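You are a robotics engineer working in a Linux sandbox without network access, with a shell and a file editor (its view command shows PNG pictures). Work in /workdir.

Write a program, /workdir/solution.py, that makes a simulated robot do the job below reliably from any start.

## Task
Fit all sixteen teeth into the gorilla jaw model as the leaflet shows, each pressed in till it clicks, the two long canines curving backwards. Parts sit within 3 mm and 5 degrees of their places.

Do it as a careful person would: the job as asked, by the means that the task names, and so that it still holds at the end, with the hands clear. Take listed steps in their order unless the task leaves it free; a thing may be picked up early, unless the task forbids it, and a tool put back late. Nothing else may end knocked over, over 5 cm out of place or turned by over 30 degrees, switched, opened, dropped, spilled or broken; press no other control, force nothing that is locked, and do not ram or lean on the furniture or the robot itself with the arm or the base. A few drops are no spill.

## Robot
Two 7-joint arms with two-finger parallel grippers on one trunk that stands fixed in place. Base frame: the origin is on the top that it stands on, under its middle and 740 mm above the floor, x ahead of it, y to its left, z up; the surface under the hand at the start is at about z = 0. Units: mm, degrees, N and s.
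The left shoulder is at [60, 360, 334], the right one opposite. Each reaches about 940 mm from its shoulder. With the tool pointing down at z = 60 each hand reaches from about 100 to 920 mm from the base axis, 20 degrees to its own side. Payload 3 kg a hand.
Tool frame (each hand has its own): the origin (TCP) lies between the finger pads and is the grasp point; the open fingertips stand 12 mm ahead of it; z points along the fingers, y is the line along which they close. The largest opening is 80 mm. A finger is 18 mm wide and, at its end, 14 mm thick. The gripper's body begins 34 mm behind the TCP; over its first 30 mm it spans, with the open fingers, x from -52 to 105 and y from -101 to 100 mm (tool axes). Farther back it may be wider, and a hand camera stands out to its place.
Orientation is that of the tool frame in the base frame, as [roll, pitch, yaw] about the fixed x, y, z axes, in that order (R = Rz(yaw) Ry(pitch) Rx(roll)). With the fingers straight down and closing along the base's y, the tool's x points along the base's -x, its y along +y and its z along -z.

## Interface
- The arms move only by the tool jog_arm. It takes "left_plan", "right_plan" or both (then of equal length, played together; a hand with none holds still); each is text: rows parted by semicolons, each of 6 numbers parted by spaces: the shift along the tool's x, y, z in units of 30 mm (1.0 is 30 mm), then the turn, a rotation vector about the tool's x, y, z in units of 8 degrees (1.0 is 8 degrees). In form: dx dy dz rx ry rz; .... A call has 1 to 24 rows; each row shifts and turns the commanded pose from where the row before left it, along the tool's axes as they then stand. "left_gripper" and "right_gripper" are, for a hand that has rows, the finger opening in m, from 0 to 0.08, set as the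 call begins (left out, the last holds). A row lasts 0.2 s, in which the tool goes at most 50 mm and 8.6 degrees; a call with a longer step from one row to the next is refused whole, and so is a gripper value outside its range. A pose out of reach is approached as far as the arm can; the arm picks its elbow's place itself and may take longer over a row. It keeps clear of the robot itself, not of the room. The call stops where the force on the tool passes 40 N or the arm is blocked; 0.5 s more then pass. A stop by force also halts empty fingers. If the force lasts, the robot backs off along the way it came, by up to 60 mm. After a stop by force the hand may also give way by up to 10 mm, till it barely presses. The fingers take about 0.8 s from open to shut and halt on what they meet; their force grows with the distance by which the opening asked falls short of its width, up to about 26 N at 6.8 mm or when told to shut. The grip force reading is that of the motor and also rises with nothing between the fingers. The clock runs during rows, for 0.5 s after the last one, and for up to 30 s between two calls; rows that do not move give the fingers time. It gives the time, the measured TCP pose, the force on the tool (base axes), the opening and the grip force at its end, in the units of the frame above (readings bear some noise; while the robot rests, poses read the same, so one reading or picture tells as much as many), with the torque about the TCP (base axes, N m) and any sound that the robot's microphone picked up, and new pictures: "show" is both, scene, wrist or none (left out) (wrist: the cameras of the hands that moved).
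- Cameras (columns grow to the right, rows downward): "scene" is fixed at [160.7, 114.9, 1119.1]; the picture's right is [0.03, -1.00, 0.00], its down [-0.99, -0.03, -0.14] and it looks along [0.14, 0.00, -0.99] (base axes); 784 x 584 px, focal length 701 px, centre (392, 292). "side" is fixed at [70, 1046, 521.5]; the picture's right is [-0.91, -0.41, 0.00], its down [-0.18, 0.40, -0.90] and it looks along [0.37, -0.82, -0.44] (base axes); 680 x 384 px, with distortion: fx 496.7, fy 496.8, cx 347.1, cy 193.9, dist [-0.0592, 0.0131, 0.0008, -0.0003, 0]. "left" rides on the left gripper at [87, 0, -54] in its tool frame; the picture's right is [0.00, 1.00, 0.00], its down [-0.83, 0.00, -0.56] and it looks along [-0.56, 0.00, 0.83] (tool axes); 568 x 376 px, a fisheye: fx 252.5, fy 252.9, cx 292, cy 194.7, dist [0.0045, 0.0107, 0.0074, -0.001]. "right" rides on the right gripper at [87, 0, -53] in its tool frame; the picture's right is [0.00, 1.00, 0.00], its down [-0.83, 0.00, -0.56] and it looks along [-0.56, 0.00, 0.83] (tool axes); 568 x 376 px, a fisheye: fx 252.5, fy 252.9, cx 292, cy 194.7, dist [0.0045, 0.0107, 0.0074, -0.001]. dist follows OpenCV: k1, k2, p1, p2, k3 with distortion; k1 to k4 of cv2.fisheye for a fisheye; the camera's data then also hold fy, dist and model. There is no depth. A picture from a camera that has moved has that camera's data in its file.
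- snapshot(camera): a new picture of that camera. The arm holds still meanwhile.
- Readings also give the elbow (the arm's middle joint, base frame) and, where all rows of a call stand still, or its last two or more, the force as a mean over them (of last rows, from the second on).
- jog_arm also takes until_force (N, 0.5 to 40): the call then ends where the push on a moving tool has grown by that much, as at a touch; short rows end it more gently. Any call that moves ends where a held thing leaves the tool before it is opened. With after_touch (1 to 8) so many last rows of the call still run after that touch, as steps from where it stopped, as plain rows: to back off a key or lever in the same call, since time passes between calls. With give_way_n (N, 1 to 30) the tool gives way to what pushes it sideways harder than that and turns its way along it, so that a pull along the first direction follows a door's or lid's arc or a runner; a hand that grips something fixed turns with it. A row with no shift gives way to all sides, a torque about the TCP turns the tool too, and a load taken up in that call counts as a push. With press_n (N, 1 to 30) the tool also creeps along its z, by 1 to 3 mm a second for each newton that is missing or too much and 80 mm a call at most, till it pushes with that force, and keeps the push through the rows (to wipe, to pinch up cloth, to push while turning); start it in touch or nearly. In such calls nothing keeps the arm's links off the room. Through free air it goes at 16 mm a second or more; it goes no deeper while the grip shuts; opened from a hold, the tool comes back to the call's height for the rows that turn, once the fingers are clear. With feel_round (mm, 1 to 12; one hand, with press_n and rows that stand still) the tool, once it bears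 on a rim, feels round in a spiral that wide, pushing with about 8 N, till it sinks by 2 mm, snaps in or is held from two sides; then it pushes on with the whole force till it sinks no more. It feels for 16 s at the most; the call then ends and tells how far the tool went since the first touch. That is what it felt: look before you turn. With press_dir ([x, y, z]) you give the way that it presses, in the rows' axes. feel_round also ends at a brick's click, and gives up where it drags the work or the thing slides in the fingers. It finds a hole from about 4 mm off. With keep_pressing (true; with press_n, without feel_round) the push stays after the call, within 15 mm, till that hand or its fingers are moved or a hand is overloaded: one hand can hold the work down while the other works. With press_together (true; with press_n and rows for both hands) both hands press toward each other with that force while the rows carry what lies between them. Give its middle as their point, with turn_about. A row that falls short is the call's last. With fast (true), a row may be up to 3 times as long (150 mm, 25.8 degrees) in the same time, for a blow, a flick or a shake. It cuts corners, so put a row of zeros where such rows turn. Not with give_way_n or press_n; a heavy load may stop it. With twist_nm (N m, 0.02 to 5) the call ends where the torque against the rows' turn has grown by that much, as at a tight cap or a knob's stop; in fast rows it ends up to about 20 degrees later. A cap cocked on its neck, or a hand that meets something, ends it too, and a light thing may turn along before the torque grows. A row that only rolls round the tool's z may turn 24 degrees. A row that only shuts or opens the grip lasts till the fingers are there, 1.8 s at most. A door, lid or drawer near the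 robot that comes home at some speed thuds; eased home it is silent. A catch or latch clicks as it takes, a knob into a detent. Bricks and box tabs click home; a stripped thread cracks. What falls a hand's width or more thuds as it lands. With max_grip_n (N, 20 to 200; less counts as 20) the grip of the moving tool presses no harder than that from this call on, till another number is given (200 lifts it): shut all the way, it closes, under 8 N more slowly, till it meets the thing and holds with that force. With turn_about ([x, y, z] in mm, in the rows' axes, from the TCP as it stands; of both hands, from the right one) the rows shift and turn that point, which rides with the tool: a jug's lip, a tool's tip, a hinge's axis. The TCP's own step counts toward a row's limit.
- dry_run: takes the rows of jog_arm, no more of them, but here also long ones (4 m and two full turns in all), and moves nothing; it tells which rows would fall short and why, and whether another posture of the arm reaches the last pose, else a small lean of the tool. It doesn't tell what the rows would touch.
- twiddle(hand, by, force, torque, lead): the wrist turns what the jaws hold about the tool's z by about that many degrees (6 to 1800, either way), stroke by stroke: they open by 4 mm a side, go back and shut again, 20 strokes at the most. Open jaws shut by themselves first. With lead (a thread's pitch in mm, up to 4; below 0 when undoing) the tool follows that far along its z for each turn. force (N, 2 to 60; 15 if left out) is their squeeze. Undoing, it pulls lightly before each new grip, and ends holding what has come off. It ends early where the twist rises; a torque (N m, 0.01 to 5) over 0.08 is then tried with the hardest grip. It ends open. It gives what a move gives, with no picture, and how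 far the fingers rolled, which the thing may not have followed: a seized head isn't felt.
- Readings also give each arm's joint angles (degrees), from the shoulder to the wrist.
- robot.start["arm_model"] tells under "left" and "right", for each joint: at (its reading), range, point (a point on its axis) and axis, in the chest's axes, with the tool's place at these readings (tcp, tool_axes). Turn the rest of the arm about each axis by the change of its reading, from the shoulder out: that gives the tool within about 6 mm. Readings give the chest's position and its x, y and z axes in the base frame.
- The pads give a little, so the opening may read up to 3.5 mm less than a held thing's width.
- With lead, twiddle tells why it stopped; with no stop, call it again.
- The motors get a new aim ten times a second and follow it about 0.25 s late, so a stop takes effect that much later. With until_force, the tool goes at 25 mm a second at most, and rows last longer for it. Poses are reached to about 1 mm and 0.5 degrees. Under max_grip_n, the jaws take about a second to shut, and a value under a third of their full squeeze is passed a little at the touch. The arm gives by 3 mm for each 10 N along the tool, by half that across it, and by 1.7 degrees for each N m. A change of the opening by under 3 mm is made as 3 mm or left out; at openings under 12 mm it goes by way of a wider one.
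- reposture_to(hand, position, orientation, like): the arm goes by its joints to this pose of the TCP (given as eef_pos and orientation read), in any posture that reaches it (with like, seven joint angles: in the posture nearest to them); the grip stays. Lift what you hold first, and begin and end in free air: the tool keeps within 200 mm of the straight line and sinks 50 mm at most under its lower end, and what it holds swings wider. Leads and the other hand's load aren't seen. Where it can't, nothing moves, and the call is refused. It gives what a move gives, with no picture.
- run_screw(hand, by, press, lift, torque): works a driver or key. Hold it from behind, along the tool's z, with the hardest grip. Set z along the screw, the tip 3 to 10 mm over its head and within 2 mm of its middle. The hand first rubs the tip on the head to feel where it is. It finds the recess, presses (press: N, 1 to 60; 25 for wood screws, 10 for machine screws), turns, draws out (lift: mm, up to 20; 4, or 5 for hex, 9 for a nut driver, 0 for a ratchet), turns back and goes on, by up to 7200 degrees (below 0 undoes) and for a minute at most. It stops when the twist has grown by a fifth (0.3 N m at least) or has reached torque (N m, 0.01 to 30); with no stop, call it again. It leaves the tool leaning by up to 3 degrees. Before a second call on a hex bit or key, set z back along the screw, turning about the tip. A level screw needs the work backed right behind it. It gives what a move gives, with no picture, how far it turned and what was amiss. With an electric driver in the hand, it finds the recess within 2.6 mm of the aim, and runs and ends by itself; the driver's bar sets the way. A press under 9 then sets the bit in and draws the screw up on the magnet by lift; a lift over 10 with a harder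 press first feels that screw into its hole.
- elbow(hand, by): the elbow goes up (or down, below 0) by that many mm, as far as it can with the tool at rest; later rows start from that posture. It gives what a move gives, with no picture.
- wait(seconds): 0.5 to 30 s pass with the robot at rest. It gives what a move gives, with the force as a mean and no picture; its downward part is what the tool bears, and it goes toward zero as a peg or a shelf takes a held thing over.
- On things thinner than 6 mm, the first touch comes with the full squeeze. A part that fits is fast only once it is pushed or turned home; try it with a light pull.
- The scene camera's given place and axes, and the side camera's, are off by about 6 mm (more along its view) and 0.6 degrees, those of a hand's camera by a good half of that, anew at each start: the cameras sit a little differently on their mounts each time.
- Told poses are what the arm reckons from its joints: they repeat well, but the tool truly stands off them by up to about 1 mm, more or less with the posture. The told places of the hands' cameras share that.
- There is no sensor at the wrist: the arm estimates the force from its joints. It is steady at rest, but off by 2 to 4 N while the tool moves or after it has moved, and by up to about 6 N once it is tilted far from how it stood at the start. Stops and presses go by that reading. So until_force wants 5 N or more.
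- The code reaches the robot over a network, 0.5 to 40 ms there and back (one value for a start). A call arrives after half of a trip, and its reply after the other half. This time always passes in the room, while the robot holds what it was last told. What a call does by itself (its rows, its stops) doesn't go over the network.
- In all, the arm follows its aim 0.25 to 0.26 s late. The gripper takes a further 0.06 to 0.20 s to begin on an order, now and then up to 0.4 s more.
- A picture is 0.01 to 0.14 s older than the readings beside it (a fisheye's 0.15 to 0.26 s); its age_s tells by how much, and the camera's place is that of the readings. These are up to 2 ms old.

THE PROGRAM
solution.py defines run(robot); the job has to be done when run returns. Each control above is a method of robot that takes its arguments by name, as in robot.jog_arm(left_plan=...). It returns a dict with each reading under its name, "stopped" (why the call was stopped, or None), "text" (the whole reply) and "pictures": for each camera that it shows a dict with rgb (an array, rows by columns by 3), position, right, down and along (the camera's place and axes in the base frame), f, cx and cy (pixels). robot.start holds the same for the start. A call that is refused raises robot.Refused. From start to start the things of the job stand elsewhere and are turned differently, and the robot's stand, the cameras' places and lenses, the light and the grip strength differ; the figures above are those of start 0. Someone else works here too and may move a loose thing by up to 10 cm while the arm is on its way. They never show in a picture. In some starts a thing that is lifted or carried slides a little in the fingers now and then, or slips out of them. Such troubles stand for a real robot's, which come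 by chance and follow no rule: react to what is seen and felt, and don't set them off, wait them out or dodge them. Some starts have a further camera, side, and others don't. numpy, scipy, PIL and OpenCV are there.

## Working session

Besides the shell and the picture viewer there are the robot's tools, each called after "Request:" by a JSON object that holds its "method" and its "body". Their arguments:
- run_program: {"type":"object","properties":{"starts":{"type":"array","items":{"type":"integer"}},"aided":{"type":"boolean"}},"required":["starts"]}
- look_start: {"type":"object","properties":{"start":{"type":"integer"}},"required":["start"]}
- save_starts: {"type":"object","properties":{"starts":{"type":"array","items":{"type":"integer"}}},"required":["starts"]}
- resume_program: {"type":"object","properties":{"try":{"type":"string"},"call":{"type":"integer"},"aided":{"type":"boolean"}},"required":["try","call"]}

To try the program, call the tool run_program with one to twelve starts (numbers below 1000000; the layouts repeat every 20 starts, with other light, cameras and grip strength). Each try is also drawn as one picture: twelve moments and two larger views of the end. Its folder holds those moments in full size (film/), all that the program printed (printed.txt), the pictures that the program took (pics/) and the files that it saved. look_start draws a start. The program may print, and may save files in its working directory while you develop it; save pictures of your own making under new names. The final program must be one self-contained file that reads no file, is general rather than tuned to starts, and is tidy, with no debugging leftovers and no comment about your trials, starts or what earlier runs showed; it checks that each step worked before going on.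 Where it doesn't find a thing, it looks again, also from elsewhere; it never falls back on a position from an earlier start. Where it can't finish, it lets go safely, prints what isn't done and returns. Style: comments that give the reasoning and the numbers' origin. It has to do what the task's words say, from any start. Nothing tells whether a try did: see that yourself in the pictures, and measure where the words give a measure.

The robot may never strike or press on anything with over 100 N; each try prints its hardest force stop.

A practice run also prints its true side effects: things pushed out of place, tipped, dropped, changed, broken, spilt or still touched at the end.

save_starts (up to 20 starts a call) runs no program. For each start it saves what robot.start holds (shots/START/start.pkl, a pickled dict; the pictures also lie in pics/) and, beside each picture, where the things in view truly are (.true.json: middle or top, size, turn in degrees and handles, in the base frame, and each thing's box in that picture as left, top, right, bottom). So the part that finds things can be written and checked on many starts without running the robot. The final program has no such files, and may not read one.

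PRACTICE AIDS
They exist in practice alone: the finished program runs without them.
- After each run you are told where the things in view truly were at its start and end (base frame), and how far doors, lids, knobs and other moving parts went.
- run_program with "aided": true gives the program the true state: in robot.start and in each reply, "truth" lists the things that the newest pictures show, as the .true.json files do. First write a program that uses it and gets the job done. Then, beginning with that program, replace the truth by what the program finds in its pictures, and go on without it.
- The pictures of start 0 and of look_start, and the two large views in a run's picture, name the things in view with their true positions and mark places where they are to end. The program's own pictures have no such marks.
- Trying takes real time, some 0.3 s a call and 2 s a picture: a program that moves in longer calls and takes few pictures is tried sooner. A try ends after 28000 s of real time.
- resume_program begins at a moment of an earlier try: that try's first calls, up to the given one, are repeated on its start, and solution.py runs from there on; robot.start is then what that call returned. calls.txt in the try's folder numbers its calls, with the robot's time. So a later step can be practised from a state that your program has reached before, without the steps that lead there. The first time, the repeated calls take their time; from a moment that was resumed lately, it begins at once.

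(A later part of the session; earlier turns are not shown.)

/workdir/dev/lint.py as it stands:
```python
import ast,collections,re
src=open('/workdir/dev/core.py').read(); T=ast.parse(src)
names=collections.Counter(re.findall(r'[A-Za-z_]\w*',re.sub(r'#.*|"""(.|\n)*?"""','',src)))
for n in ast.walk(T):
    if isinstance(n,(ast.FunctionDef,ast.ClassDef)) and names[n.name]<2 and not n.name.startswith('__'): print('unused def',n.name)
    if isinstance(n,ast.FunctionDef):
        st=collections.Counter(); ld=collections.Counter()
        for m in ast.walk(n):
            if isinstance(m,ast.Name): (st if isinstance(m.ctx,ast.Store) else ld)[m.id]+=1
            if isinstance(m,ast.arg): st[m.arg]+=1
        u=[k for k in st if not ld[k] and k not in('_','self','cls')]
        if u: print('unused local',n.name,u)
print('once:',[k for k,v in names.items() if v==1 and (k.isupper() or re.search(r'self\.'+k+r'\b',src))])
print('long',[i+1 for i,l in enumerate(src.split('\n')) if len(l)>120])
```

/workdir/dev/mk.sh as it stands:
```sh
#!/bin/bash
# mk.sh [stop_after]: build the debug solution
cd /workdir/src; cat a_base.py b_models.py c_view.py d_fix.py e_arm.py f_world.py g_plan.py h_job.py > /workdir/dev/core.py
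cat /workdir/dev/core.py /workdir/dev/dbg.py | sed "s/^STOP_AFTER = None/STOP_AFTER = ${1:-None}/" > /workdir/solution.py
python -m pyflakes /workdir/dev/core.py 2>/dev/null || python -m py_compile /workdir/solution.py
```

```bash
cd /workdir && ls && ls dev && wc -l src/*.py && python dev/lint.py; bash dev/mk.sh; ls -la solution.py dev/core.py
```

```text
__pycache__
dev
pics
runs
shots
solution.py
src
start0
v
cal003.pkl
cal1.py
core.py
dbg.py
e1.py
e2.py
e3.py
e4.py
e5.py
ed.py
geo.py
kin.py
lg.py
lint.py
mk.sh
mont.py
off.py
probe.py
probe2.py
rp.py
shape.py
shape_c.pkl
shape_i.pkl
shape_m.pkl
shape_p.pkl
t1.py
t10.py
t11.py
t12.py
t13.py
t14.py
t15.py
t16.py
t17.py
t18.py
t19.py
t2.py
t20.py
t21.py
t22.py
t23.py
t24.py
t25.py
t26.py
t27.py
t28.py
t29.py
t3.py
t30.py
t31.py
t32.py
t33.py
t4.py
t5.py
t6.py
t7.py
t8.py
t9.py
t_hand.py
xlib.py
ylib.py
    84 src/a_base.py
   163 src/b_models.py
   377 src/c_view.py
   157 src/d_fix.py
   243 src/e_arm.py
   138 src/f_world.py
   392 src/g_plan.py
   479 src/h_job.py
  2033 total
once: ['INTER_LINEAR', 'MORPH_OPEN', 'DIST_L2', 'TM_CCORR']
long []
-rw-r--r-- 1 agent agent 109774 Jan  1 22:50 dev/core.py
-rw-r--r-- 1 agent agent 118563 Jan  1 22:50 solution.py
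```

```bash
cd /workdir && cat src/g_plan.py
```

```text
# ---------------------------------------------------------------- planning

HOVER = 50.  # a grip is aimed from a picture taken this much higher: over all loose teeth
PRESS = 2.   # the arm gives by 3 mm for each 10 N, so this much past a touch makes about 7 N
PARK = np.array([380., 620., 330.])  # beside the racks and out of the scene camera's view


@dataclass(eq=False)
class Hold:
    """A way to hold a tooth: the tool's pose in the tooth's frame, and the width between the pads."""
    R: np.ndarray
    p: np.ndarray
    width: float
    cost: float = 0.

    @classmethod
    def of(cls, tooth, R, p, cost):
        """The hold of a tool at this pose, once it is centred on what its pads will meet."""
        local = (tooth.shape.vertices @ tooth.R.T + tooth.p - p) @ R
        across = local[(abs(local[:, 0]) < 10) & (local[:, 2] < 12), 1]
        p = p + R[:, 1] * (across.max() + across.min()) / 2
        return cls(tooth.R.T @ R, (p - tooth.p) @ tooth.R, np.ptp(across), cost)

    def tool(self, tooth):
        return tooth.R @ self.R, tooth.R @ self.p + tooth.p

    def tooth(self, kind, R, p):
        return Tooth(kind, R @ self.R.T, p - R @ self.R.T @ self.p)


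@dataclass(eq=False)
class Stop:
    """A pose to grip, let go or look from. Costs are in units of an awkward posture."""
    R: np.ndarray
    p: np.ndarray
    cost: float
    hold: Hold = None
    slack: float = 4.         # each finger opens by this much
    tooth: Tooth = None       # the tooth as it is, or is to be, at rest there
    fixture: Fixture = None
    hole: Hole = None
    drop: float = 0.          # it is let go this much higher
    way: np.ndarray = None    # the stroke that drags it from there,
    press: float = 0.         # with the fingers this much lower than where they first touch it
    arm: Arm = None
    q: np.ndarray = None      # joint angles at the height of travel above it

    @property
    def gap(self):
        return self.hold.width + 2 * self.slack if self.hold else 80.

    def boxes(self):
        return hand_boxes(self.hold.width if self.hold else 80., self.gap)


def looking(point, distance, azimuth, slope):
    """The tool pose from which its camera, at (87, 0, -54) and turned by 34 degrees, looks at a point."""
    R = rz(azimuth) @ ry(slope - 56) @ DOWN
    return R, point - R @ (np.array([87, 0, -54]) + distance * np.array([-.56, 0, .83]))


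def leaning_holds(tooth):
    """Across a lying crown, the hand leaning over from the crown's side with its camera up.

    The more it leans now, the less it has to lean the other way to stand the tooth
    up. Past 50 degrees the gripper's body meets the table.
    """
    heading = rz(bearing(tooth.R[:, 2]))
    for lean in range(20, 51, 5):
        R, p = heading @ ry(lean) @ DOWN, tooth.middle + 3 * heading[:, 0]
        p[2] = max(p[2] + 2, tooth.floor + underside(FINGERS, R) + .3)
        yield Hold.of(tooth, R, p, 1. * (lean > 45))


def upright_holds(tooth):
    """From behind a standing crown, closing across the row that it is meant for.

    At 15 mm over the neck the fingertips stay 3 mm off the rack; a canine's tip
    also has to stay off the gripper's body. A shift along the row gives a
    neighbour room, for a finger is wider than an incisor. A lean along the row
    is for sockets so near the robot that an upright hand can't get there.
    """
    height, across = 15.5 if tooth.kind == "canine" else 15., 0 if tooth.kind == "incisor" else 90
    for yaw, shift, lean in itertools.product((across, across + 180), (0, -3, 3, -6.5, 6.5), (0, -20, 20)):
        row = tooth.R @ rz(yaw)
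        R = row @ ry(lean) @ DOWN
        touch = tooth.p + row @ (shift, 0, height - 9 + abs(lean) / 8)  # 9 mm ahead of the TCP; a corner dips
        yield Hold.of(tooth, R, touch - 9 * R[:, 2], (abs(shift) + abs(lean)) / 5)


def level_holds(tooth, leans=(0, 15, 30, 45)):
    """Any grip on a lying tooth in which the pads meet it squarely enough, just to move it."""
    skin = np.vstack([tooth.skin(), tooth.shape.vertices @ tooth.R.T + tooth.p])
    widest = 31 if tooth.kind == "canine" else 45  # taken by its point, a canine spins out of the fingers
    for yaw, lean in itertools.product(range(0, 360, 10), leans):  # leaning helps at the ends of the reach
        R = rz(bearing(tooth.R[:, 2]) + yaw) @ ry(lean) @ DOWN
        endwise = abs(R[:, 1] @ tooth.R[:, 2])
        lowest = max(tooth.floor + underside(FINGERS, R) + .5, skin[:, 2].max() - 29)
        for shift, height in itertools.product(range(-20, 21, 4), (lowest, lowest + 6)):
            p = np.r_[tooth.middle[:2], height] + shift * unit(R[:, 0] * (1, 1, 0))
            local = (skin - p) @ R
            local = local[(abs(local[:, 0]) < 13) & (local[:, 2] < 15)]  # the pads and 3 to 4 mm round them
            if len(local) < 20:
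                continue
            # Both contacts have to lie well within the pads and face each other; rubber holds a slope of 0.5.
            one, other = (local[side * local[:, 1] > (side * local[:, 1]).max() - .6][:, ::2] for side in (1, -1))
            one, other = (touch[(abs(touch[:, 0]) < 6) & (touch[:, 1] < 10.5)] for touch in (one, other))
            skew = length(one[:, None] - other).min(initial=99) / np.ptp(local[:, 1])
            if skew < .5 and 9 < np.ptp(local[:, 1]) < widest:
                hold = Hold.of(tooth, R, p, 5 * skew + abs(shift) / 8 + 2.5 * endwise + lean / 40)
                # Taken endwise by less than its whole length, a molar is a wedge and pops out.
                if tooth.kind != "molar" or endwise < .5 or hold.width > 36.3:
                    yield hold


def grips(tooth, holds):
    """With room for the error of a picture on either side, or with little of it where things are tight."""
    return [Stop(*hold.tool(tooth), hold.cost + cost, hold, slack, tooth)
            for hold in holds for slack, cost in ((5.5, 0), (2.5, 1.5))]


def rack_stops(seats, hold):
    """Where to let go so that the root is in a hole and the tooth drops the last few mm by itself."""
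    for rack, hole, flip, cost in seats:
        seat = rack.seated(hole, flip)
        back = -hold.tool(seat)[0][:, 2]
        lean = angle_between(back, UP)
        # The root's taper lets the tooth lean too, which spares the hand as much.
        for ease in (0, 7, 14) if lean > 20 else (0,):
            tooth = seat.turned(turn(ease * unit(np.cross(back, UP) + 1e-9)), seat.p)
            R, p = hold.tool(tooth)
            drop = max(3 + ease / 4, Rack.TOP + rack.p[2] + 1 + underside(hand_boxes(0, 40)[:3], R) - p[2])
            if drop < seat.shape.depth - 6:
                # Centre the part of the root that is just inside the rim.
                by = drop * UP + (drop + 2) * tooth.R[:, 2] * (1, 1, 0)
                yield Stop(R, p + by, cost + ease / 6 + drop / 8 + max(lean - ease - 30, 0) / 10,
                           hold, 4., seat, rack, hole, drop)


def spot_stops(spots, hold):
    return [Stop(*hold.tool(spot), cost, hold, 4., spot) for spot, cost in spots]


def topple_stops(kind, places, hold):
    """Where a hand that now leans the other way lets go of a tooth, so that it falls off its cusps on its side."""
    for (place, cost), yaw in itertools.product(places, range(0, 360, 45)):
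        R = rz(yaw) @ ry(-30) @ DOWN  # any further, and the camera meets the table
        p = place + UP * max(1 - hold.tooth(kind, R, place).skin()[:, 2].min(), underside(FINGERS, R) + .5)
        tooth = hold.tooth(kind, R, p)
        if tooth.tilt < 125:  # else it would fall back
            yield Stop(R, p, cost + abs(tooth.tilt - 80) / 10, hold, 4., tooth)  # at about 80 they lie best


def rakes(tooth, escapes):
    """How the shut fingers can draw a lying tooth along: poses, how far they press, and strokes with their costs.

    Best, they reach down behind it and rake it towards the wrist. Where there is no room
    for that they bear on it, for their rubber holds it better than the mat does.
    """
    skin, shut, axis = tooth.skin(), hand_boxes(0, 0), tooth.R[:, 2]
    top = skin[skin[:, 2].argmax()]
    for yaw, lean, aside in itertools.product(range(0, 360, 15), range(0, 61, 15), (-8, 0, 8)):
        level, R, slope = rz(yaw) @ DOWN, rz(yaw) @ ry(lean) @ DOWN, np.tan(np.radians(lean)) + 1e-6
        ways = [(way, cost + 5 * (1 + unit(way) @ level[:, 0]) + lean / 30 + abs(aside) / 8)
                for way, cost in escapes if unit(way) @ level[:, 0] < -.6]
        for past in range(3 if lean else -9, 34, 6):  # from the top to the fingertips' lower edge
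            # That edge can sink till the tooth meets their end or their face, or till they near the floor.
            edge = top + level @ (past, aside, 0)
            x, y, z = ((skin - edge) @ level).T
            touch, free = ((z + np.maximum(x * slope, -(x + berth) / slope))[abs(y) < 14].min() - berth
                           for berth in (0, 1.5))
            p = edge - R @ (-9, 0, 12)
            deepest = min(top[2] - tooth.floor - 3, p[2] - underside(shut, R) - .1)
            if min(free, deepest) > top[2] - tooth.middle[2] - 1:
                yield R, p - min(free, deepest) * UP, 0., ways
                break
            if past == -9:  # flat on its top; drawn across its length, it rolls and falls behind
                yield R, p - (touch + PRESS) * UP, PRESS, [
                    (way, cost + 3 + 3 * length(np.cross(unit(way), axis)) + abs(aside) / 8) for way, cost in escapes]
            elif lean and past < 10 and deepest > 2:  # not lengthwise: it may tip up and wedge under a leaning finger
                sink = min(touch + PRESS, deepest)
                yield R, p - sink * UP, PRESS, [(way, cost + 2 + 5 * np.exp(1 - sink / 3))
                                                for way, cost in ways if abs(unit(way) @ axis) < .75]


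class Planner:
    """Picks, among the ways to make a move, the one with the most room and the easiest postures."""

    def __init__(self, world, arms):
        self.world, self.arms = world, arms
        self.chance, self.whim = np.random.default_rng(0), np.zeros(13)
        self.doubt = 0    # how many setbacks there have been in a row
        self.daring = 0.  # by how much the berths are cut
        self.verdicts = {}  # of shut_in, which takes a second
        self.parked = {}  # for each arm, the other one at rest, as obstacles
        for arm, other in zip(arms, arms[::-1]):
            p = PARK * (1, other.side, 1)
            other.rest = Stop(DOWN, p, 0., arm=other, q=other.solve(DOWN[None], p[None])[0][0])
            hand = padded(p + grid([0], [-50, 50], [70]), 70)
            # Its shoulder is a drum 260 mm long, on the second joint's axis.
            drum = padded(other.shoulder + np.outer([-70, -35, 35, 70], other.chain(other.rest.q[None])[3][0, 1]), 65)
            self.parked[arm] = np.vstack([np.c_[other.balls(other.rest.q)[0], LINK_RADII - 15], hand, drum,
                                          post(*other.shoulder[:2], 88, 600)])

    def rethink(self):
        """After a setback chance has a say in the costs, or the same plan would fail the same way."""
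        self.doubt, self.whim = self.doubt + 1, self.chance.normal(size=13)

    def reachable(self, stops, arms, without=None):
        """The cheaper stops, once for each arm that can come down on them, with the cost of that added."""
        obstacles, result = self.world.obstacles(without), []
        rooms = [hand_room(obstacles, stop.boxes(), stop.R, stop.p) for stop in stops]
        stops = sorted((replace(stop, cost=stop.cost + np.exp(-room / 3))
                        for stop, room in zip(stops, rooms) if room >= -self.daring), key=lambda stop: stop.cost)
        tall = obstacles[obstacles[:, 2] + obstacles[:, 3] > 45][::2]
        for arm in arms:
            found = []
            for first in range(0, len(stops), 250):
                if len(found) < 20:
                    found += self.postured(stops[first:first + 250], arm, np.vstack([tall, self.parked[arm]]))
            result += found
        return result

    def postured(self, stops, arm, obstacles):
        R, p = np.array([stop.R for stop in stops]), np.array([stop.p for stop in stops])
        # The stop itself, the place from which it is looked at, and the one where travel ends.
        hover, high = p + np.clip(TRAVEL - p[:, 2:], 0, HOVER) * UP, arm.above(R, p)
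        low_q, low_strain = arm.solve(R, p)
        hover_q, hover_strain = arm.solve(R, hover, low_q)
        high_q, high_strain = arm.solve(R, high, hover_q)
        strain = (low_strain + hover_strain + high_strain) / 3
        balls = np.array([arm.balls(q) for q in (low_q, hover_q, high_q)])
        for i, stop in enumerate(stops):
            room = link_room(obstacles, balls[:, i]) if strain[i] < 7 else 0
            checks = ((obstacles, high[i]), (obstacles, (2 * hover[i] + high[i]) / 3), (self.parked[arm], hover[i]))
            if room > 0 and all(hand_room(things, stop.boxes(), stop.R, way) > 0 for things, way in checks):
                whim = min(self.doubt, 4) / 2 * np.sin(self.whim @ np.r_[stop.R.ravel(), stop.p / 100, arm.side])
                shy = sum(4 * np.exp(-length(balls[:, i, 0] - place).min() / 60) for place in arm.balked)
                yield replace(stop, cost=stop.cost + strain[i] + 1.5 * np.exp(-room / 30) + whim + shy,
                              arm=arm, q=high_q[i])

    def effort(self, stop):
        """A stop's cost with that of getting there, so that a plan stays unless there is a reason."""
        R, p = stop.arm.aim
        return stop.cost + 2 * min(length(turn_of(R.T @ stop.R)) / 20, 1) + 2 * min(length((p - stop.p)[:2]) / 40, 1)

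    def best(self, stops, arms):
        return min(self.reachable(stops, arms), key=self.effort, default=None)

    def onward(self, holds, targets, arms, tooth):
        """For each hold and arm, the cost of its best target."""
        puts = self.reachable([stop for hold in holds for stop in targets(hold)], arms, tooth)
        return {(put.hold, put.arm): put.cost for put in sorted(puts, key=lambda put: -put.cost)}

    def pairs(self, tooth, holds, targets, arms):
        """The grips on a tooth from which the same arm can go on to a target, with its cost added."""
        takes = sorted(self.reachable(grips(tooth, holds(tooth)), arms, tooth), key=self.effort)
        for first in (0, 20, 40):
            batch = [take for arm in arms for take in [take for take in takes if take.arm is arm][first:first + 20]]
            onward = self.onward(dict.fromkeys(take.hold for take in batch), targets, arms, tooth)
            if found := [take for take in batch if (take.hold, take.arm) in onward]:
                break
        return [replace(take, cost=take.cost + onward[take.hold, take.arm]) for take in found]

    def socket_stops(self, kind, hold):
        """The next socket on either side. The camera should see it, past the teeth that are in."""
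        jaw, solids = self.world.jaw, self.world.solids()
        free = self.world.open_sockets(kind)
        for i, socket in enumerate(free):
            if all(np.hypot(socket.x - s.x, socket.y - s.y) > 35 for s in free[:i]):
                for flip in SHAPES[kind].flips:
                    seat = jaw.seated(socket, flip)
                    R, p = hold.tool(seat)
                    rim = jaw.place(hole_border(jaw, socket)[0]) + UP
                    hidden = blocked(p + R @ (87, 0, -54) + 42 * UP, rim, solids).mean()
                    yield Stop(R, p, 2 * hidden + i / 10, hold, 3.5, seat, jaw, socket)

    def seats(self, kind, without=None):
        """The empty rack holes from which some arm could take such a tooth to a socket, and at what cost."""
        seats = []
        for rack in self.world.racks:
            for hole in self.world.empty(rack, without):
                for flip in (0, 180) if hole.kind == kind else ():
                    if flip not in SHAPES[kind].flips[1:]:  # else it looks the same, and costs the same
                        cost = min((take.cost for take in self.deliveries(rack.seated(hole, flip))), default=np.inf)
                    seats.append((rack, hole, flip, cost))
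        return [seat for seat in seats if seat[3] < np.inf]

    def deliveries(self, tooth):
        return self.pairs(tooth, upright_holds, partial(self.socket_stops, tooth.kind), self.arms)

    def shut_in(self, tooth):
        """Whether a lying tooth couldn't be taken with 2 mm to spare once all up to its kind are fitted."""
        jaw, kinds = self.world.jaw, ORDER[:ORDER.index(tooth.kind) + 1]
        if tooth not in self.verdicts:
            later = copy(self)
            later.world, later.daring = copy(self.world), -2.
            later.world.teeth, later.world.fitted = [], [socket for socket in jaw.holes if socket.kind in kinds]
            near = tooth.tilt >= 30 and jaw.covers(tooth.middle, 100)  # the hand is about twice that wide
            self.verdicts[tooth] = near and not later.reachable(grips(tooth, level_holds(tooth)), self.arms)
        return self.verdicts[tooth]

    def clearings(self, near, without=None):
        """The nearest places on the table with room all round for a tooth and the fingers."""
        obstacles, places = self.world.obstacles(without), grid(np.arange(200, 641, 30), np.arange(-660, 661, 30), [0])
        obstacles = obstacles[obstacles[:, 2] < 150][::3]
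        room = np.array([(length(place[:2] - obstacles[:, :2]) - obstacles[:, 3]).min() for place in places])
        # A tooth that falls may roll 200 mm, so the table's ends and the arms' bases are shunned.
        brink = np.minimum(abs(places[:, 1:2] - self.world.span).min(1), places[:, 0] - 60)
        cost = length(places[:, :2] - near[:2]) / 150 + np.maximum(90 - room, 0) / 20 + np.maximum(250 - brink, 0) / 40
        free = (room > 45) & self.world.on_table(places, 80) & ~np.any(
            [fixture.covers(places, 30) for fixture in self.world.fixtures], 0)
        return [(places[i], cost[i]) for i in np.argsort(cost) if free[i]]

    def spots(self, tooth):
        """Ways to lay a tooth on a clearing from which it can then be stood up with ease."""
        flat, seats, spots = tooth.moved(np.eye(3), -tooth.floor * UP), self.seats(tooth.kind, tooth), []
        options = [(replace(flat.turned(rz(heading), flat.middle), floor=0.), place, cost)
                   for place, cost in self.clearings(tooth.p, tooth)[:60:4] for heading in range(0, 360, 30)
                   if 30 < heading < 330 or length((place - tooth.middle)[:2]) > 45]  # not just as it lies
        options = [(t.moved(np.eye(3), (place - t.middle) * (1, 1, 0)), cost) for t, place, cost in options]
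        onward = self.onward(list(leaning_holds(tooth)), partial(rack_stops, seats), self.arms, tooth)
        for arm in self.arms:
            cost, hold = min(((cost, hold) for (hold, by), cost in onward.items() if by is arm),
                             key=lambda pair: pair[0] + pair[1].cost, default=(0, None))
            takes = self.reachable([Stop(*hold.tool(t), cost + more, hold, 12., t) for t, more in options]
                                   if hold else [], [arm], tooth)
            spots += [(take.tooth, take.cost) for take in sorted(takes, key=lambda take: take.cost)[:8]]
        return spots + [(spot, cost + 12) for spot, cost in options[::7]]  # else anywhere, to plan on from there

    def escapes(self, tooth):
        """The strokes of 40 mm along which a tooth is free to slide, with a cost for the best that lies that way."""
        obstacles, skin = self.world.obstacles(tooth), tooth.skin()
        tree, found = cKDTree(obstacles[:, :3]), []

        def room(way):
            apart, nearest = tree.query(skin + way)
            return (apart - obstacles[nearest, 3]).min()

        def cramp(way):
            """From how few sides an upright hand could take it there; none can within 330 mm of its shoulder."""
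            p = np.r_[(tooth.middle + way)[:2], tooth.floor + 15]
            tight = np.mean([hand_room(obstacles, hand_boxes(20, 50), rz(yaw) @ DOWN, p) < 0
                             for yaw in range(0, 360, 30)])
            return 6 * tight + sum(max(330 - length((p - arm.shoulder)[:2]), 0) for arm in self.arms) / 30

        least = min(room(0 * UP), 2) - 1
        for way in [rz(heading) @ (40, 0, 0) for heading in range(0, 360, 15)]:
            free = list(itertools.takewhile(lambda share: room(share * way) > least and self.world.on_table(
                tooth.middle + share * way, 20), np.arange(.25, 3.1, .25)))
            if free[3:]:
                found.append((way, min(cramp(share * way) + share for share in free[3::4])))
        return found

    def drags(self, tooth):
        """Where to set the shut fingers at a tooth that they can't get round, and which way to draw it."""
        obstacles, escapes = self.world.obstacles(tooth), self.escapes(tooth)
        shut, stops = hand_boxes(0, 0), []
        for R, p, press, ways in rakes(tooth, escapes):
            if ways and hand_room(obstacles, shut, R, p) >= -self.daring:
                clear = ((way, cost) for way, cost in sorted(ways, key=lambda pair: pair[1]) if all(
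                    hand_room(obstacles, shut, R, p + share * way) > -1 - self.daring for share in (.25, .5, .75, 1)))
                stops += [Stop(R, p, cost, Hold(R, p, 0.), 0., tooth, way=way, press=press)
                          for way, cost in itertools.islice(clear, 2)]
        ends = self.reachable([replace(stop, p=stop.p + stop.way) for stop in stops], self.arms, tooth)
        ends = {(end.hold, end.arm) for end in ends}
        return [stop for stop in self.reachable(stops, self.arms, tooth) if (stop.hold, stop.arm) in ends]

    def route(self, arm, goal):
        """Joint angles to pass so that the hand stays high and clear: straight, else by a lifted detour."""
        start, boxes = arm.read("joint angles"), hand_boxes(0, 80)
        obstacles = self.world.obstacles()
        obstacles = np.vstack([obstacles[obstacles[:, 2] + obstacles[:, 3] > 45][::2], self.parked[arm]])

        def rooms(q):
            R, p = arm.chain(q)[:2]
            return np.array([(hand_room(obstacles, boxes, *pose), link_room(obstacles, balls),
                              pose[1][2] - TRAVEL + 30) for *pose, balls in zip(R, p, arm.balls(q))])

        least = np.minimum(rooms(np.array([start, goal])).min(0) - 3, (12, 5, 10))
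        for attempt, size in enumerate(np.r_[0, np.linspace(.3, 1.6, 120), np.linspace(.3, 1.6, 120)]):
            # Leaning the shoulder back and folding the elbow draws the hand up and in.
            aside = size * (self.chance.normal(size=7) * (8, 6, 8, 8, 8, 12, 0) + (0, -14, 0, 8, 0, 0, 0))
            # Out of a twisted posture, some joints have to turn before the others.
            ahead = (attempt > 120) * self.chance.uniform(size=7) * (goal - start)
            way = [start, goal] if size == 0 else [start, *np.clip([start + ahead + aside, goal + aside],
                                                                   arm.low + 6, arm.high - 6), goal]
            legs = (np.linspace(a, b, int((abs(b - a) / (3, 3, 3, 3, 6, 6, 10)).max()) + 2)
                    for a, b in zip(way, way[1:]))
            if all((rooms(leg) >= least).all() for leg in legs):
                return way[1:]
        raise Setback(f"the {arm.name} arm finds no clear way")
```

```bash
cd /workdir && cat src/h_job.py
```

```text
# ---------------------------------------------------------------- the job

TOUCH = 10.  # N; the force reading is off by up to 6 N with nothing touched


def find_held(view, guess, R, p, gap):
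    """The tooth in a hand at this pose, for it may have slid or turned between the pads."""
    # In the fingers' shade a crown may look black, and its sides can't be told from the pads.
    side, view = np.array([[[-60, gap / 2 - 2, -40], [60, 60, 60]]]), copy(view)
    view.hand, view.evidence = [(R, p, side), (R @ rz(180), p, side)], view.evidence + view.shows["dark"][..., None]
    ray = unit(guess.middle - view.p)
    axes = np.c_[ray, R[:, 1], np.cross(ray, R[:, 1])]

    def rated(start, spread):
        tooth, met = fit_tooth(view, start, spread, axes=axes, reaches=(8, 6, 4, 3, 2))
        total, mean = Sketch(view, tooth).support(view.evidence)
        slid = np.hypot(length(tooth.middle - guess.middle) / 30, length(turn_of(tooth.R @ guess.R.T)) / 60)
        return total * met * np.exp(-slid ** 2) * (mean > .2), met, tooth

    # A picture tells little of depth and pitch, so the grip is believed as long as the outline agrees with it.
    score, met, tooth = rated(guess, (.6, 1, 2, 3, 1, 2))
    if met > .75 and score > 0 and length(tooth.middle - guess.middle) < 2.5:
        return tooth
    starts = [guess, tooth]
    for roll, count in ((0, 6), (-40, 2), (40, 2)):  # taken by two corners, it rolls till its sides lie on the pads
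        rolled = guess.turned(turn(roll * guess.R[:, 2]), guess.p)
        moved = [rolled.turned(turn(pitch * R[:, 1]), guess.middle).moved(np.eye(3), R @ (x, 0, z))
                 for x, z, pitch in grid(range(-12, 13, 4), range(-8, 13, 4), range(-45, 46, 15))]
        starts += sorted(moved, key=lambda start: -Sketch(view, start).support(view.evidence)[0])[:count]
    score, met, tooth = max([(1.1 * score, met, tooth)] + [rated(start, (3, 1, 3, 3, 8, 3)) for start in starts],
                            key=lambda option: option[0])
    if score <= 0 or met < .45:
        raise Setback(f"the {guess.kind} doesn't show in the hand")
    return tooth


class Job:
    def __init__(self, robot):
        self.robot, readings = robot, dict(robot.start)
        self.arms = [Arm(robot, name, readings) for name in ("left", "right")]
        self.world = self.planner = None
        self.lost = dict.fromkeys(ORDER, 0)  # teeth that even a search of the whole table didn't turn up
        self.hints = []  # where a tooth was last seen before it went missing

    # ------------------------------------------------------------ going about

    @staticmethod
    def rise(arm):
        """To the height of travel; each time that the robot balks, 20 mm more towards the middle of the reach."""
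        (R, p), slant = arm.aim, 20 * min(arm.balks, 4)
        high = arm.above(R, p) + np.clip(arm.shoulder + (400, 0, 0) - p, -slant, slant) * (1, 1, 0)
        if length((high - p)[:2]) > 1 and p[2] < TRAVEL - HOVER:
            with suppress(Setback):  # straight out of its place first, as far as that goes
                arm.reach(R, p + HOVER * UP)
        if p[2] < TRAVEL - 1:
            arm.reach(R, high)

    def travel(self, stop):
        """Up, and over to the place above a stop. The other arm waits aside."""
        for arm in sorted(self.arms, key=lambda arm: arm is stop.arm):
            goal = stop if arm is stop.arm else arm.rest
            high = arm.above(goal.R, goal.p)
            if length(arm.aim[1] - high) > 3 or length(turn_of(arm.aim[0].T @ goal.R)) > 1:
                self.rise(arm)
                *detour, last = self.planner.route(arm, goal.q)
                for q in detour:
                    arm.swing(q)
                arm.swing(last, (goal.R, high))

    def hover(self, stop, height):
        """Come to at least this height over a stop and take a picture. Empty fingers open wide, out of the view."""
        self.travel(stop)
        arm, obstacles, p = stop.arm, self.world.obstacles(stop.tooth), stop.p + height * UP
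        boxes = hand_boxes(0, stop.gap if arm.load else 80.)
        # Where they have no room for that, the hand stays higher up, or else further back.
        places = [p + more * UP - back * stop.R[:, 2] * (1, 1, 0)
                  for back in (0, 15, 30, 45) for more in np.arange(0, max(TRAVEL - p[2], 1), 10)]
        p = next((place for place in places if hand_room(obstacles, boxes, stop.R, place) > 3), places[-1])
        arm.reach(stop.R, p, gap=None if arm.load else 80., rest=3)  # a picture is up to 0.26 s old
        return arm.look()

    def look_at(self, point, arms, distance=250., azimuth=0., slope=85.):
        """A picture of a point, from as near this direction as an arm can go."""
        stops = [Stop(*looking(point, distance + back, azimuth + aside, slope - flatter),
                      abs(aside) / 15 + flatter / 8 + back / 20)
                 for aside in range(-150, 181, 30) for flatter in (0, 15, 30) for back in (0, 60)]
        stop = self.planner.best([stop for stop in stops if stop.p[2] >= TRAVEL], arms)
        if stop is None:
            raise Setback("no arm can look there")
        return self.hover(stop, 0.)

    # ------------------------------------------------------------ seeing

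    def survey(self):
        """Find the fixtures in the scene picture, then everything more exactly with the hands."""
        for arm in self.arms:  # over the leaflet, which is 260 mm high, and aside
            arm.reach(arm.aim[0], np.r_[arm.aim[1][:2], 380.])
        for arm in self.arms:
            p = PARK * (1, arm.side, 1)
            arm.swing(arm.solve(DOWN[None], p[None])[0][0], (DOWN, p))
        scene = View(self.robot.snapshot(camera="scene")["pictures"]["scene"])
        jaw = Jaw(*search(scene, Jaw, (400, 0), (280, 450), range(0, 360, 3), 4), Jaw.SOCKETS)
        # Begun at the end nearer the camera's post, the incisors leave the hand room to lean away from that.
        if length(jaw.place([1, 0, 0])) < length(jaw.p):
            jaw.holes = [replace(socket, x=-socket.x) for socket in jaw.holes]
        racks = [Rack(*search(scene, Rack, (400, jaw.p[1] + arm.side * 330), (280, 260), range(0, 180, 3), 4), [])
                 for arm in self.arms]
        leaflet = Leaflet(*search(scene, Leaflet, (580, 0), (160, 450), range(-20, 21, 2), 5), [])
        self.world = world = World(jaw, racks, leaflet)
        world.widen(scene)
        if "side" in self.robot.start["pictures"]:
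            x, y, z = self.robot.start["pictures"]["side"]["position"]
            world.furniture = np.vstack([world.furniture, post(x, y, 50, z + 40)])
        self.planner = Planner(world, self.arms)
        for arm, rack in zip(self.arms, racks):
            self.survey_side(arm, rack)
        view = self.look_at(leaflet.p, self.arms, 330, slope=70)  # teeth may lie at its foot, where every mm counts
        leaflet.yaw, leaflet.p = search(view, Leaflet, leaflet.p, (21, 21), leaflet.yaw + np.arange(-8, 9) / 2, 1.5)
        world.take_in(view)

    def survey_side(self, arm, rack):
        """Look at the jaw and a rack from all round; their rims also tell how the camera sits on the hand."""
        world, jaw = self.world, self.world.jaw
        views = [self.look_at(jaw.p + 50 * UP, [arm], 230, azimuth * arm.side, slope)
                 for azimuth, slope in ((0, 70), (-70, 60), (60, 80))]
        before = jaw.p
        jaw.yaw, jaw.p = search(views[0], Jaw, jaw.p, (36, 36), jaw.yaw + np.arange(-4, 5), 1.5)
        arm.mount = adjust(views, [(jaw, jaw.holes)], world.solids, arm.mount)[0]
        if arm is self.arms[0]:  # the scene camera errs alike for all that it shows
            for fixture in (world.leaflet, *world.racks):
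                fixture.p = fixture.p + (jaw.p - before) * (1, 1, 0)
        views.append(self.look_at(rack.p, [arm], 290))
        rack.yaw, rack.p = search(views[-1], Rack, rack.p, (36, 36), rack.yaw + np.arange(-4, 5), 1.5)
        adjust(views[-1:], [(rack, [])], world.solids)
        rack.holes = read_holes(views[-1], rack)
        # From over its corners, for a rack hides the teeth that lie against it.
        views += [self.look_at(rack.p + (x, y * arm.side, 0), [arm], 270)
                  for x, y in ((90, -130), (-70, -130), (-70, 130), (90, 130))]
        arm.mount, met = adjust(views, [(jaw, jaw.holes), (rack, rack.holes)], world.solids, arm.mount, 3., (3, 2, 2))
        if (met[:, 1] < .6 * met[:, 0]).any():
            raise Setback("the jaw or a rack isn't where it seemed to be")
        for view in views:
            world.take_in(view)

    def refresh(self, view, fixture, point):
        """Refit a fixture to its rims near a point. False where they don't show as they should."""
        holes = [hole for hole in self.world.empty(fixture)
                 if length(fixture.local(point)[:2] - (hole.x, hole.y)) < 90]
        before = fixture.yaw, fixture.p
        for reaches in ((5, 4, 3, 2), (12, 8, 5, 4, 3, 2)):  # from very near, 3 mm make over 10 pixels
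            (seen, met), = adjust([view], [(fixture, holes)], self.world.solids, loose=2., reaches=reaches)[1]
            if seen >= 8 and met >= .55 * seen:
                return True
            fixture.yaw, fixture.p = before
            if seen < 8:  # too little of it is in view to tell
                return True
        return False

    def find_again(self, fixture, arms):
        """Look for a fixture that seems to have been moved, by 10 cm at the most. True if it has been."""
        view, before = self.look_at(fixture.p + fixture.TOP * UP, arms, 330), fixture.place(fixture.BLOCKS[0])
        if not self.refresh(view, fixture, fixture.p):
            fixture.yaw, fixture.p = search(view, type(fixture), fixture.p, (130, 130),
                                            fixture.yaw + np.arange(-40, 41, 2), 2)
            adjust([view], [(fixture, self.world.empty(fixture))], self.world.solids)
        self.world.take_in(view)
        return length(fixture.place(fixture.BLOCKS[0]) - before).max() > 4

    def follow(self, view, point, search_lost=True):
        """Keep up with the fixtures near a point: they are light, and a finger or somebody may have moved them.

        True if a hand has gone off to look for one.
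        """
        lost = [fixture for fixture in self.world.fixtures
                if fixture.covers(point, 45) and not self.refresh(view, fixture, point) and search_lost]
        if any([self.find_again(fixture, self.arms) for fixture in lost]):
            raise Setback("a rack or the jaw has been moved")
        return bool(lost)

    def missing(self, kind):
        """How many teeth of a kind are neither fitted nor known to be anywhere."""
        return len(self.world.open_sockets(kind)) - sum(t.kind == kind and t.trust > .3 for t in self.world.teeth)

    def seek(self, azimuth=0.):
        """Look at all that is doubtful, where a tooth was lost, and then everywhere, till none is missing."""
        world, looked = self.world, []
        everywhere = list(grid(np.linspace(260, world.edge - 150, 3), np.arange(-600, 601, 200), [0]))
        while any(self.missing(kind) > self.lost[kind] for kind in ORDER):
            doubtful = [t.middle for t in world.teeth if t.trust <= .3] + [s[:3] for s in world.strays]
            here = (self.hints or [world.jaw.p])[-1]
            points = [(p, 200.) for p in sorted(doubtful, key=lambda p: length(p - here))] + [
                (p, 300.) for p in self.hints[::-1] + sorted(everywhere, key=lambda p: length(p - here))]
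            points = [(p, d) for p, d in points if all(length((p - q)[:2]) > 30 or d < e for q, e in looked)]
            if not points:
                break
            looked.append(points[0])
            with suppress(Setback):  # a place that can't be looked at is left out
                point, distance = points[0]
                view = self.look_at(point, self.arms, distance, azimuth)
                self.follow(view, point)
                world.take_in(view)
        self.hints, self.lost = [], {kind: max(self.missing(kind), 0) for kind in ORDER}

    def inspect(self):
        """See from above that every tooth that clicked is in its socket; if not, that socket is open again."""
        world, jaw = self.world, self.world.jaw
        view = self.look_at(jaw.p + jaw.TOP * UP, self.arms, 230)
        self.follow(view, jaw.p)
        for socket in list(world.fitted):
            rows, columns, labels = Sketch(view, jaw.seated(socket)).pixels()
            if view.shows["ivory"][rows, columns][labels == LABELS.index("ivory")].mean() < .25:
                world.fitted.remove(socket)

    # ------------------------------------------------------------ taking and bringing

    @staticmethod
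    def alike(stop, other):
        """So that a picture taken for the one serves for the other."""
        return (stop.arm is other.arm and length((stop.p - other.p)[:2]) < 15
                and length(turn_of(stop.R.T @ other.R)) < 20)

    def approach(self, stop, plan):
        """Bring a hand over a tooth. plan gives the possible stops for it, and is asked again after a close look."""
        world, daring = self.world, self.planner.daring + 1  # a close look makes things surer
        for look in range(4):
            tooth, view = stop.tooth, self.hover(stop, HOVER)
            away = self.follow(view, tooth.p, search_lost=look == 0)
            if view.plain(tooth, world.solids() + world.pale_solids()) > .6:  # else the last picture has to do
                tooth.trust = 0.
            world.take_in(view)
            same = [t for t in world.teeth
                    if t.kind == tooth.kind and length(t.middle - tooth.middle) < 14 and t.trust > .3]
            if not same:
                self.hints.append(tooth.middle)
                raise Setback(f"the {tooth.kind} isn't where it was")
            self.planner.daring = daring
            before, stop = stop, min(plan(same[0]), key=self.planner.effort, default=None)
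            if stop is None:
                raise Setback(f"from close by, there is no room to take the {tooth.kind}")
            if self.alike(stop, before) and not away:
                stop.arm.grip(stop.gap)
                stop.arm.reach(stop.R, np.r_[stop.p[:2], stop.arm.aim[1][2]])
                return stop
        raise Setback(f"the plan for the {tooth.kind} doesn't settle")

    def take(self, stop):
        arm, tooth = stop.arm, stop.tooth
        arm.reach(stop.R, stop.p, until_force=TOUCH)
        width = arm.grip(0)
        self.world.teeth.remove(tooth)
        self.hints.append(tooth.middle)
        arm.load = stop
        if not min(2 * tooth.shape.half.min(), stop.hold.width) - 5 < width < stop.hold.width + 3:
            arm.release(stop.gap)
            self.world.teeth.append(replace(tooth, trust=0.))
            raise Setback(f"the fingers missed the {tooth.kind}")

    def bring(self, take, targets):
        """Carry the held tooth over the best target and aim there from a picture; gives the stop to go down to."""
        arm, kind = take.arm, take.tooth.kind
        stop, sought = self.planner.best(list(targets(take.hold)), [arm]), []
        for _ in range(5):
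            if stop is None:
                raise Setback(f"the {kind} can't be brought anywhere as it is held")
            # With its tip 25 mm over the rim, the root doesn't hide the hole from the camera.
            view = self.hover(stop, 25 + SHAPES[kind].depth - stop.drop)
            if not arm.holding():
                raise Setback(f"the {kind} slipped out")
            R, p = arm.pose()
            held = find_held(view, arm.load.hold.tooth(kind, R, p), R, p, arm.read("finger_gap"))
            hold = Hold(held.R.T @ R, (p - held.p) @ held.R, take.hold.width)
            arm.load, view.hand[-1] = replace(take, hold=hold), held.solid(.5)
            away = not self.refresh(view, stop.fixture, stop.tooth.p) and stop.fixture not in sought
            if away:
                sought.append(stop.fixture)
                self.find_again(stop.fixture, [arm])
            before, stop = stop, self.planner.best(list(targets(hold)), [arm])
            if stop and self.alike(stop, before) and not away:
                return stop
        raise Setback(f"the aim for the {kind} doesn't settle")

    @staticmethod
    def enter(stop, short):
        """Lower a root into its hole, to this much short of the stop.

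        Where the tip meets the rim, it is tried nearer the camera and farther from it:
        that is the way in which a picture errs most. A tip finds its hole from 2.4 mm off.
        """
        arm, along = stop.arm, unit(stop.R[:, 0] * (1, 1, 0))
        rim = stop.p[2] - stop.drop + stop.tooth.shape.depth  # the TCP's height at which the tip is level with it
        for aside in (0, 3, -3, 6, -6):
            p = stop.p + aside * along
            arm.reach(stop.R, np.r_[p[:2], max(arm.aim[1][2], rim + 5)])
            arm.move(stop.R, p + short * UP, until_force=TOUCH)
            if not arm.holding():
                break
            if arm.pose()[1][2] < rim - 5:
                return
            arm.reach(stop.R, np.r_[p[:2], max(arm.aim[1][2], rim) + 5])
        raise Setback(f"the {stop.tooth.kind}'s root didn't find the hole")

    def leave(self, stop):
        """Let go of the tooth at a stop. It is looked at again before it is next taken."""
        failures = stop.arm.load.tooth.failures
        stop.arm.release(stop.gap)
        self.world.teeth.append(replace(stop.tooth, trust=.5, failures=failures))

    def stand_up(self, take, targets):
        """From lying to standing in a rack."""
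        self.take(take)
        stop = self.bring(take, targets)
        self.enter(stop, 0.)
        self.leave(stop)

    def fit(self, take, targets):
        """From standing to its socket."""
        self.take(take)
        stop = self.bring(take, targets)
        arm, clicks = stop.arm, stop.arm.clicks
        self.enter(stop, 3.)
        # The arm is a spring of 3 mm for each 10 N, so steps of 2 mm raise the push by 7 N each.
        # A socket takes up to 25 N, and the reading may be 6 N off.
        for _ in range(14):
            if arm.clicks > clicks or arm.read("contact_force")[2] > 32 or not arm.holding():
                break
            if arm.shift(-2 * UP, step=1.)["stopped"]:
                break
        arm.move(*arm.pose())  # take the push off before the fingers let go
        if arm.clicks == clicks:
            self.leave(stop)
            raise Setback(f"the {take.tooth.kind} didn't click")
        arm.release(stop.gap)
        self.world.fitted.append(stop.hole)

    def shift(self, take, targets):
        """From a tight place to a clearing."""
        self.take(take)
        stop = self.planner.best(list(targets(take.hold)), [take.arm])
        if stop is None:
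            raise Setback(f"no clearing is in reach of the {take.tooth.kind}")
        self.set_down(stop)

    def drag(self, stop):
        """Out of a corner, with the fingertips: slowly, and no further if it catches on something."""
        arm, tooth = stop.arm, stop.tooth
        idle = arm.read("contact_force")[2]
        if arm.move(stop.R, stop.p, until_force=TOUCH)["stopped"]:
            for _ in range(2):  # it has met the tooth early: set the push to what was meant
                arm.shift((.3 * (arm.read("contact_force")[2] - idle) - (stop.press or -1)) * UP)
        arm.shift(stop.way, step=2., until_force=1.5 * TOUCH)
        arm.shift(30 * UP)
        self.world.teeth.remove(tooth)
        self.world.teeth.append(replace(tooth.moved(np.eye(3), stop.way / 2), trust=0.))  # to be looked at

    def set_down(self, stop):
        arm = stop.arm
        self.travel(stop)
        arm.reach(stop.R, stop.p + HOVER * UP)
        if not arm.holding():
            raise Setback("the tooth slipped out")
        arm.move(stop.R, stop.p, until_force=TOUCH)
        self.leave(stop)

    def let_go(self):
        """Put back what a hand still holds; or note where it fell."""
        for arm in [arm for arm in self.arms if arm.load]:
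            arm.grip(0)  # a stop may have halted the empty fingers
            if arm.holding():
                self.set_down(arm.load)
            else:
                self.hints.append(arm.aim[1] * (1, 1, 0))
                arm.load = None

    # ------------------------------------------------------------ the whole

    def moves(self, kind):
        """Groups of moves that bring a tooth of this kind nearer its socket, the more direct ones first.

        A move is a tooth, what gives the stops to begin it with, and what carries it out from one of them.
        """
        world, planner = self.world, self.planner

        def carry(tooth, finish, holds, targets):
            return tooth, lambda seen: planner.pairs(seen, holds, targets, self.arms), partial(finish, targets=targets)

        def clear(tooth):
            return carry(tooth, self.shift, level_holds, partial(spot_stops, planner.spots(tooth)))

        def topple(tooth):
            return carry(tooth, self.shift, partial(level_holds, leans=(30, 45)),
                         partial(topple_stops, kind, planner.clearings(tooth.p, tooth)[:40:4]))

        # First those that have fallen across the sockets, or that the fitted ones would shut in.
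        urgent = [tooth for tooth in world.teeth if tooth.floor == Jaw.TOP or planner.shut_in(tooth)]
        yield [clear(tooth) for tooth in urgent]
        yield [(tooth, planner.drags, self.drag) for tooth in urgent]
        teeth = [tooth for tooth in world.teeth if tooth.kind == kind]
        yield [carry(tooth, self.fit, upright_holds, partial(planner.socket_stops, kind))
               for tooth in teeth if tooth.tilt < 30]
        seats = planner.seats(kind)
        yield [carry(tooth, self.stand_up, upright_holds if tooth.tilt < 30 else leaning_holds,
                     partial(rack_stops, seats)) for tooth in teeth if tooth.tilt < 135]
        yield [topple(tooth) for tooth in teeth if tooth.tilt > 110]  # on its cusps or its blade
        # A tooth in a tight place is moved to a clearing; failing that, one that may be in its way.
        near = 130 if planner.daring else 60  # in the way of a hand that lies nearly flat, or just of the fingers
        others = [other for other in world.teeth if other not in teeth
                  and (other.floor or any(length(other.middle - tooth.middle) < near for tooth in teeth))]
        lying = [tooth for group in (teeth, others) for tooth in sorted(group, key=lambda tooth: tooth.failures)
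                 if tooth.tilt >= 30 and (seats or tooth.floor)]
        for tooth in lying:
            yield [clear(tooth)]
        for tooth in lying:
            yield [(tooth, planner.drags, self.drag)]

    def advance(self, kind):
        """Make the best move for this kind. False where there is none."""
        # A tooth that keeps failing waits till all else has been tried; so does a move with hardly any berth.
        for patience, daring in ((4, 0.), (9, 0.), (12, 2.2)):
            self.planner.daring = daring
            for group in self.moves(kind):
                options = [(stop, plan, move) for tooth, plan, move in group
                           if tooth.failures < patience for stop in plan(tooth)]
                if options:
                    stop, plan, move = min(options, key=lambda option: option[0].cost + option[0].tooth.failures)
                    stop.tooth.failures += 1
                    move(self.approach(stop, plan))
                    self.hints, self.planner.doubt = [], 0
                    return True
        return False

    def fit_all(self, kind):
        searches = 0
        for tooth in self.world.teeth:  # being moved out of another's way doesn't count against it
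            tooth.failures = 0
        for _ in range(60):
            try:
                self.let_go()
                if not self.world.open_sockets(kind):
                    self.inspect()
                    if not self.world.open_sockets(kind):
                        return
                self.seek(120. * searches)
                if not self.advance(kind):
                    searches += 1
                    if searches == 3:
                        return
                    self.lost[kind] = 0
                    for tooth in self.world.teeth:  # nothing can be done as things seem: look afresh
                        tooth.trust *= tooth.kind != kind
            except Setback as setback:
                print(f"Beginning anew: {setback}.")
                self.planner.rethink()

    def persist(self, step):
        """Try a step up to three times."""
        for _ in range(3):
            try:
                step()
                return True
            except Setback as setback:
                print(f"Trying again: {setback}.")
        return False

    def run(self):
        if not self.persist(self.survey):
            print("Not done: the jaw and the racks weren't found, so no tooth is fitted.")
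            return
        for kind in 2 * ORDER:  # what had to be left out may be within reach once the other teeth are out of its way
            if self.world.open_sockets(kind):
                self.fit_all(kind)
        self.persist(self.let_go)
        for arm in self.arms:
            self.persist(partial(self.travel, arm.rest))
        undone = [socket.kind for socket in self.world.jaw.holes if socket not in self.world.fitted]
        print(f"Not done: {', '.join(undone)}." if undone else "All sixteen teeth have clicked home.")


def run(robot):
    Job(robot).run()
```

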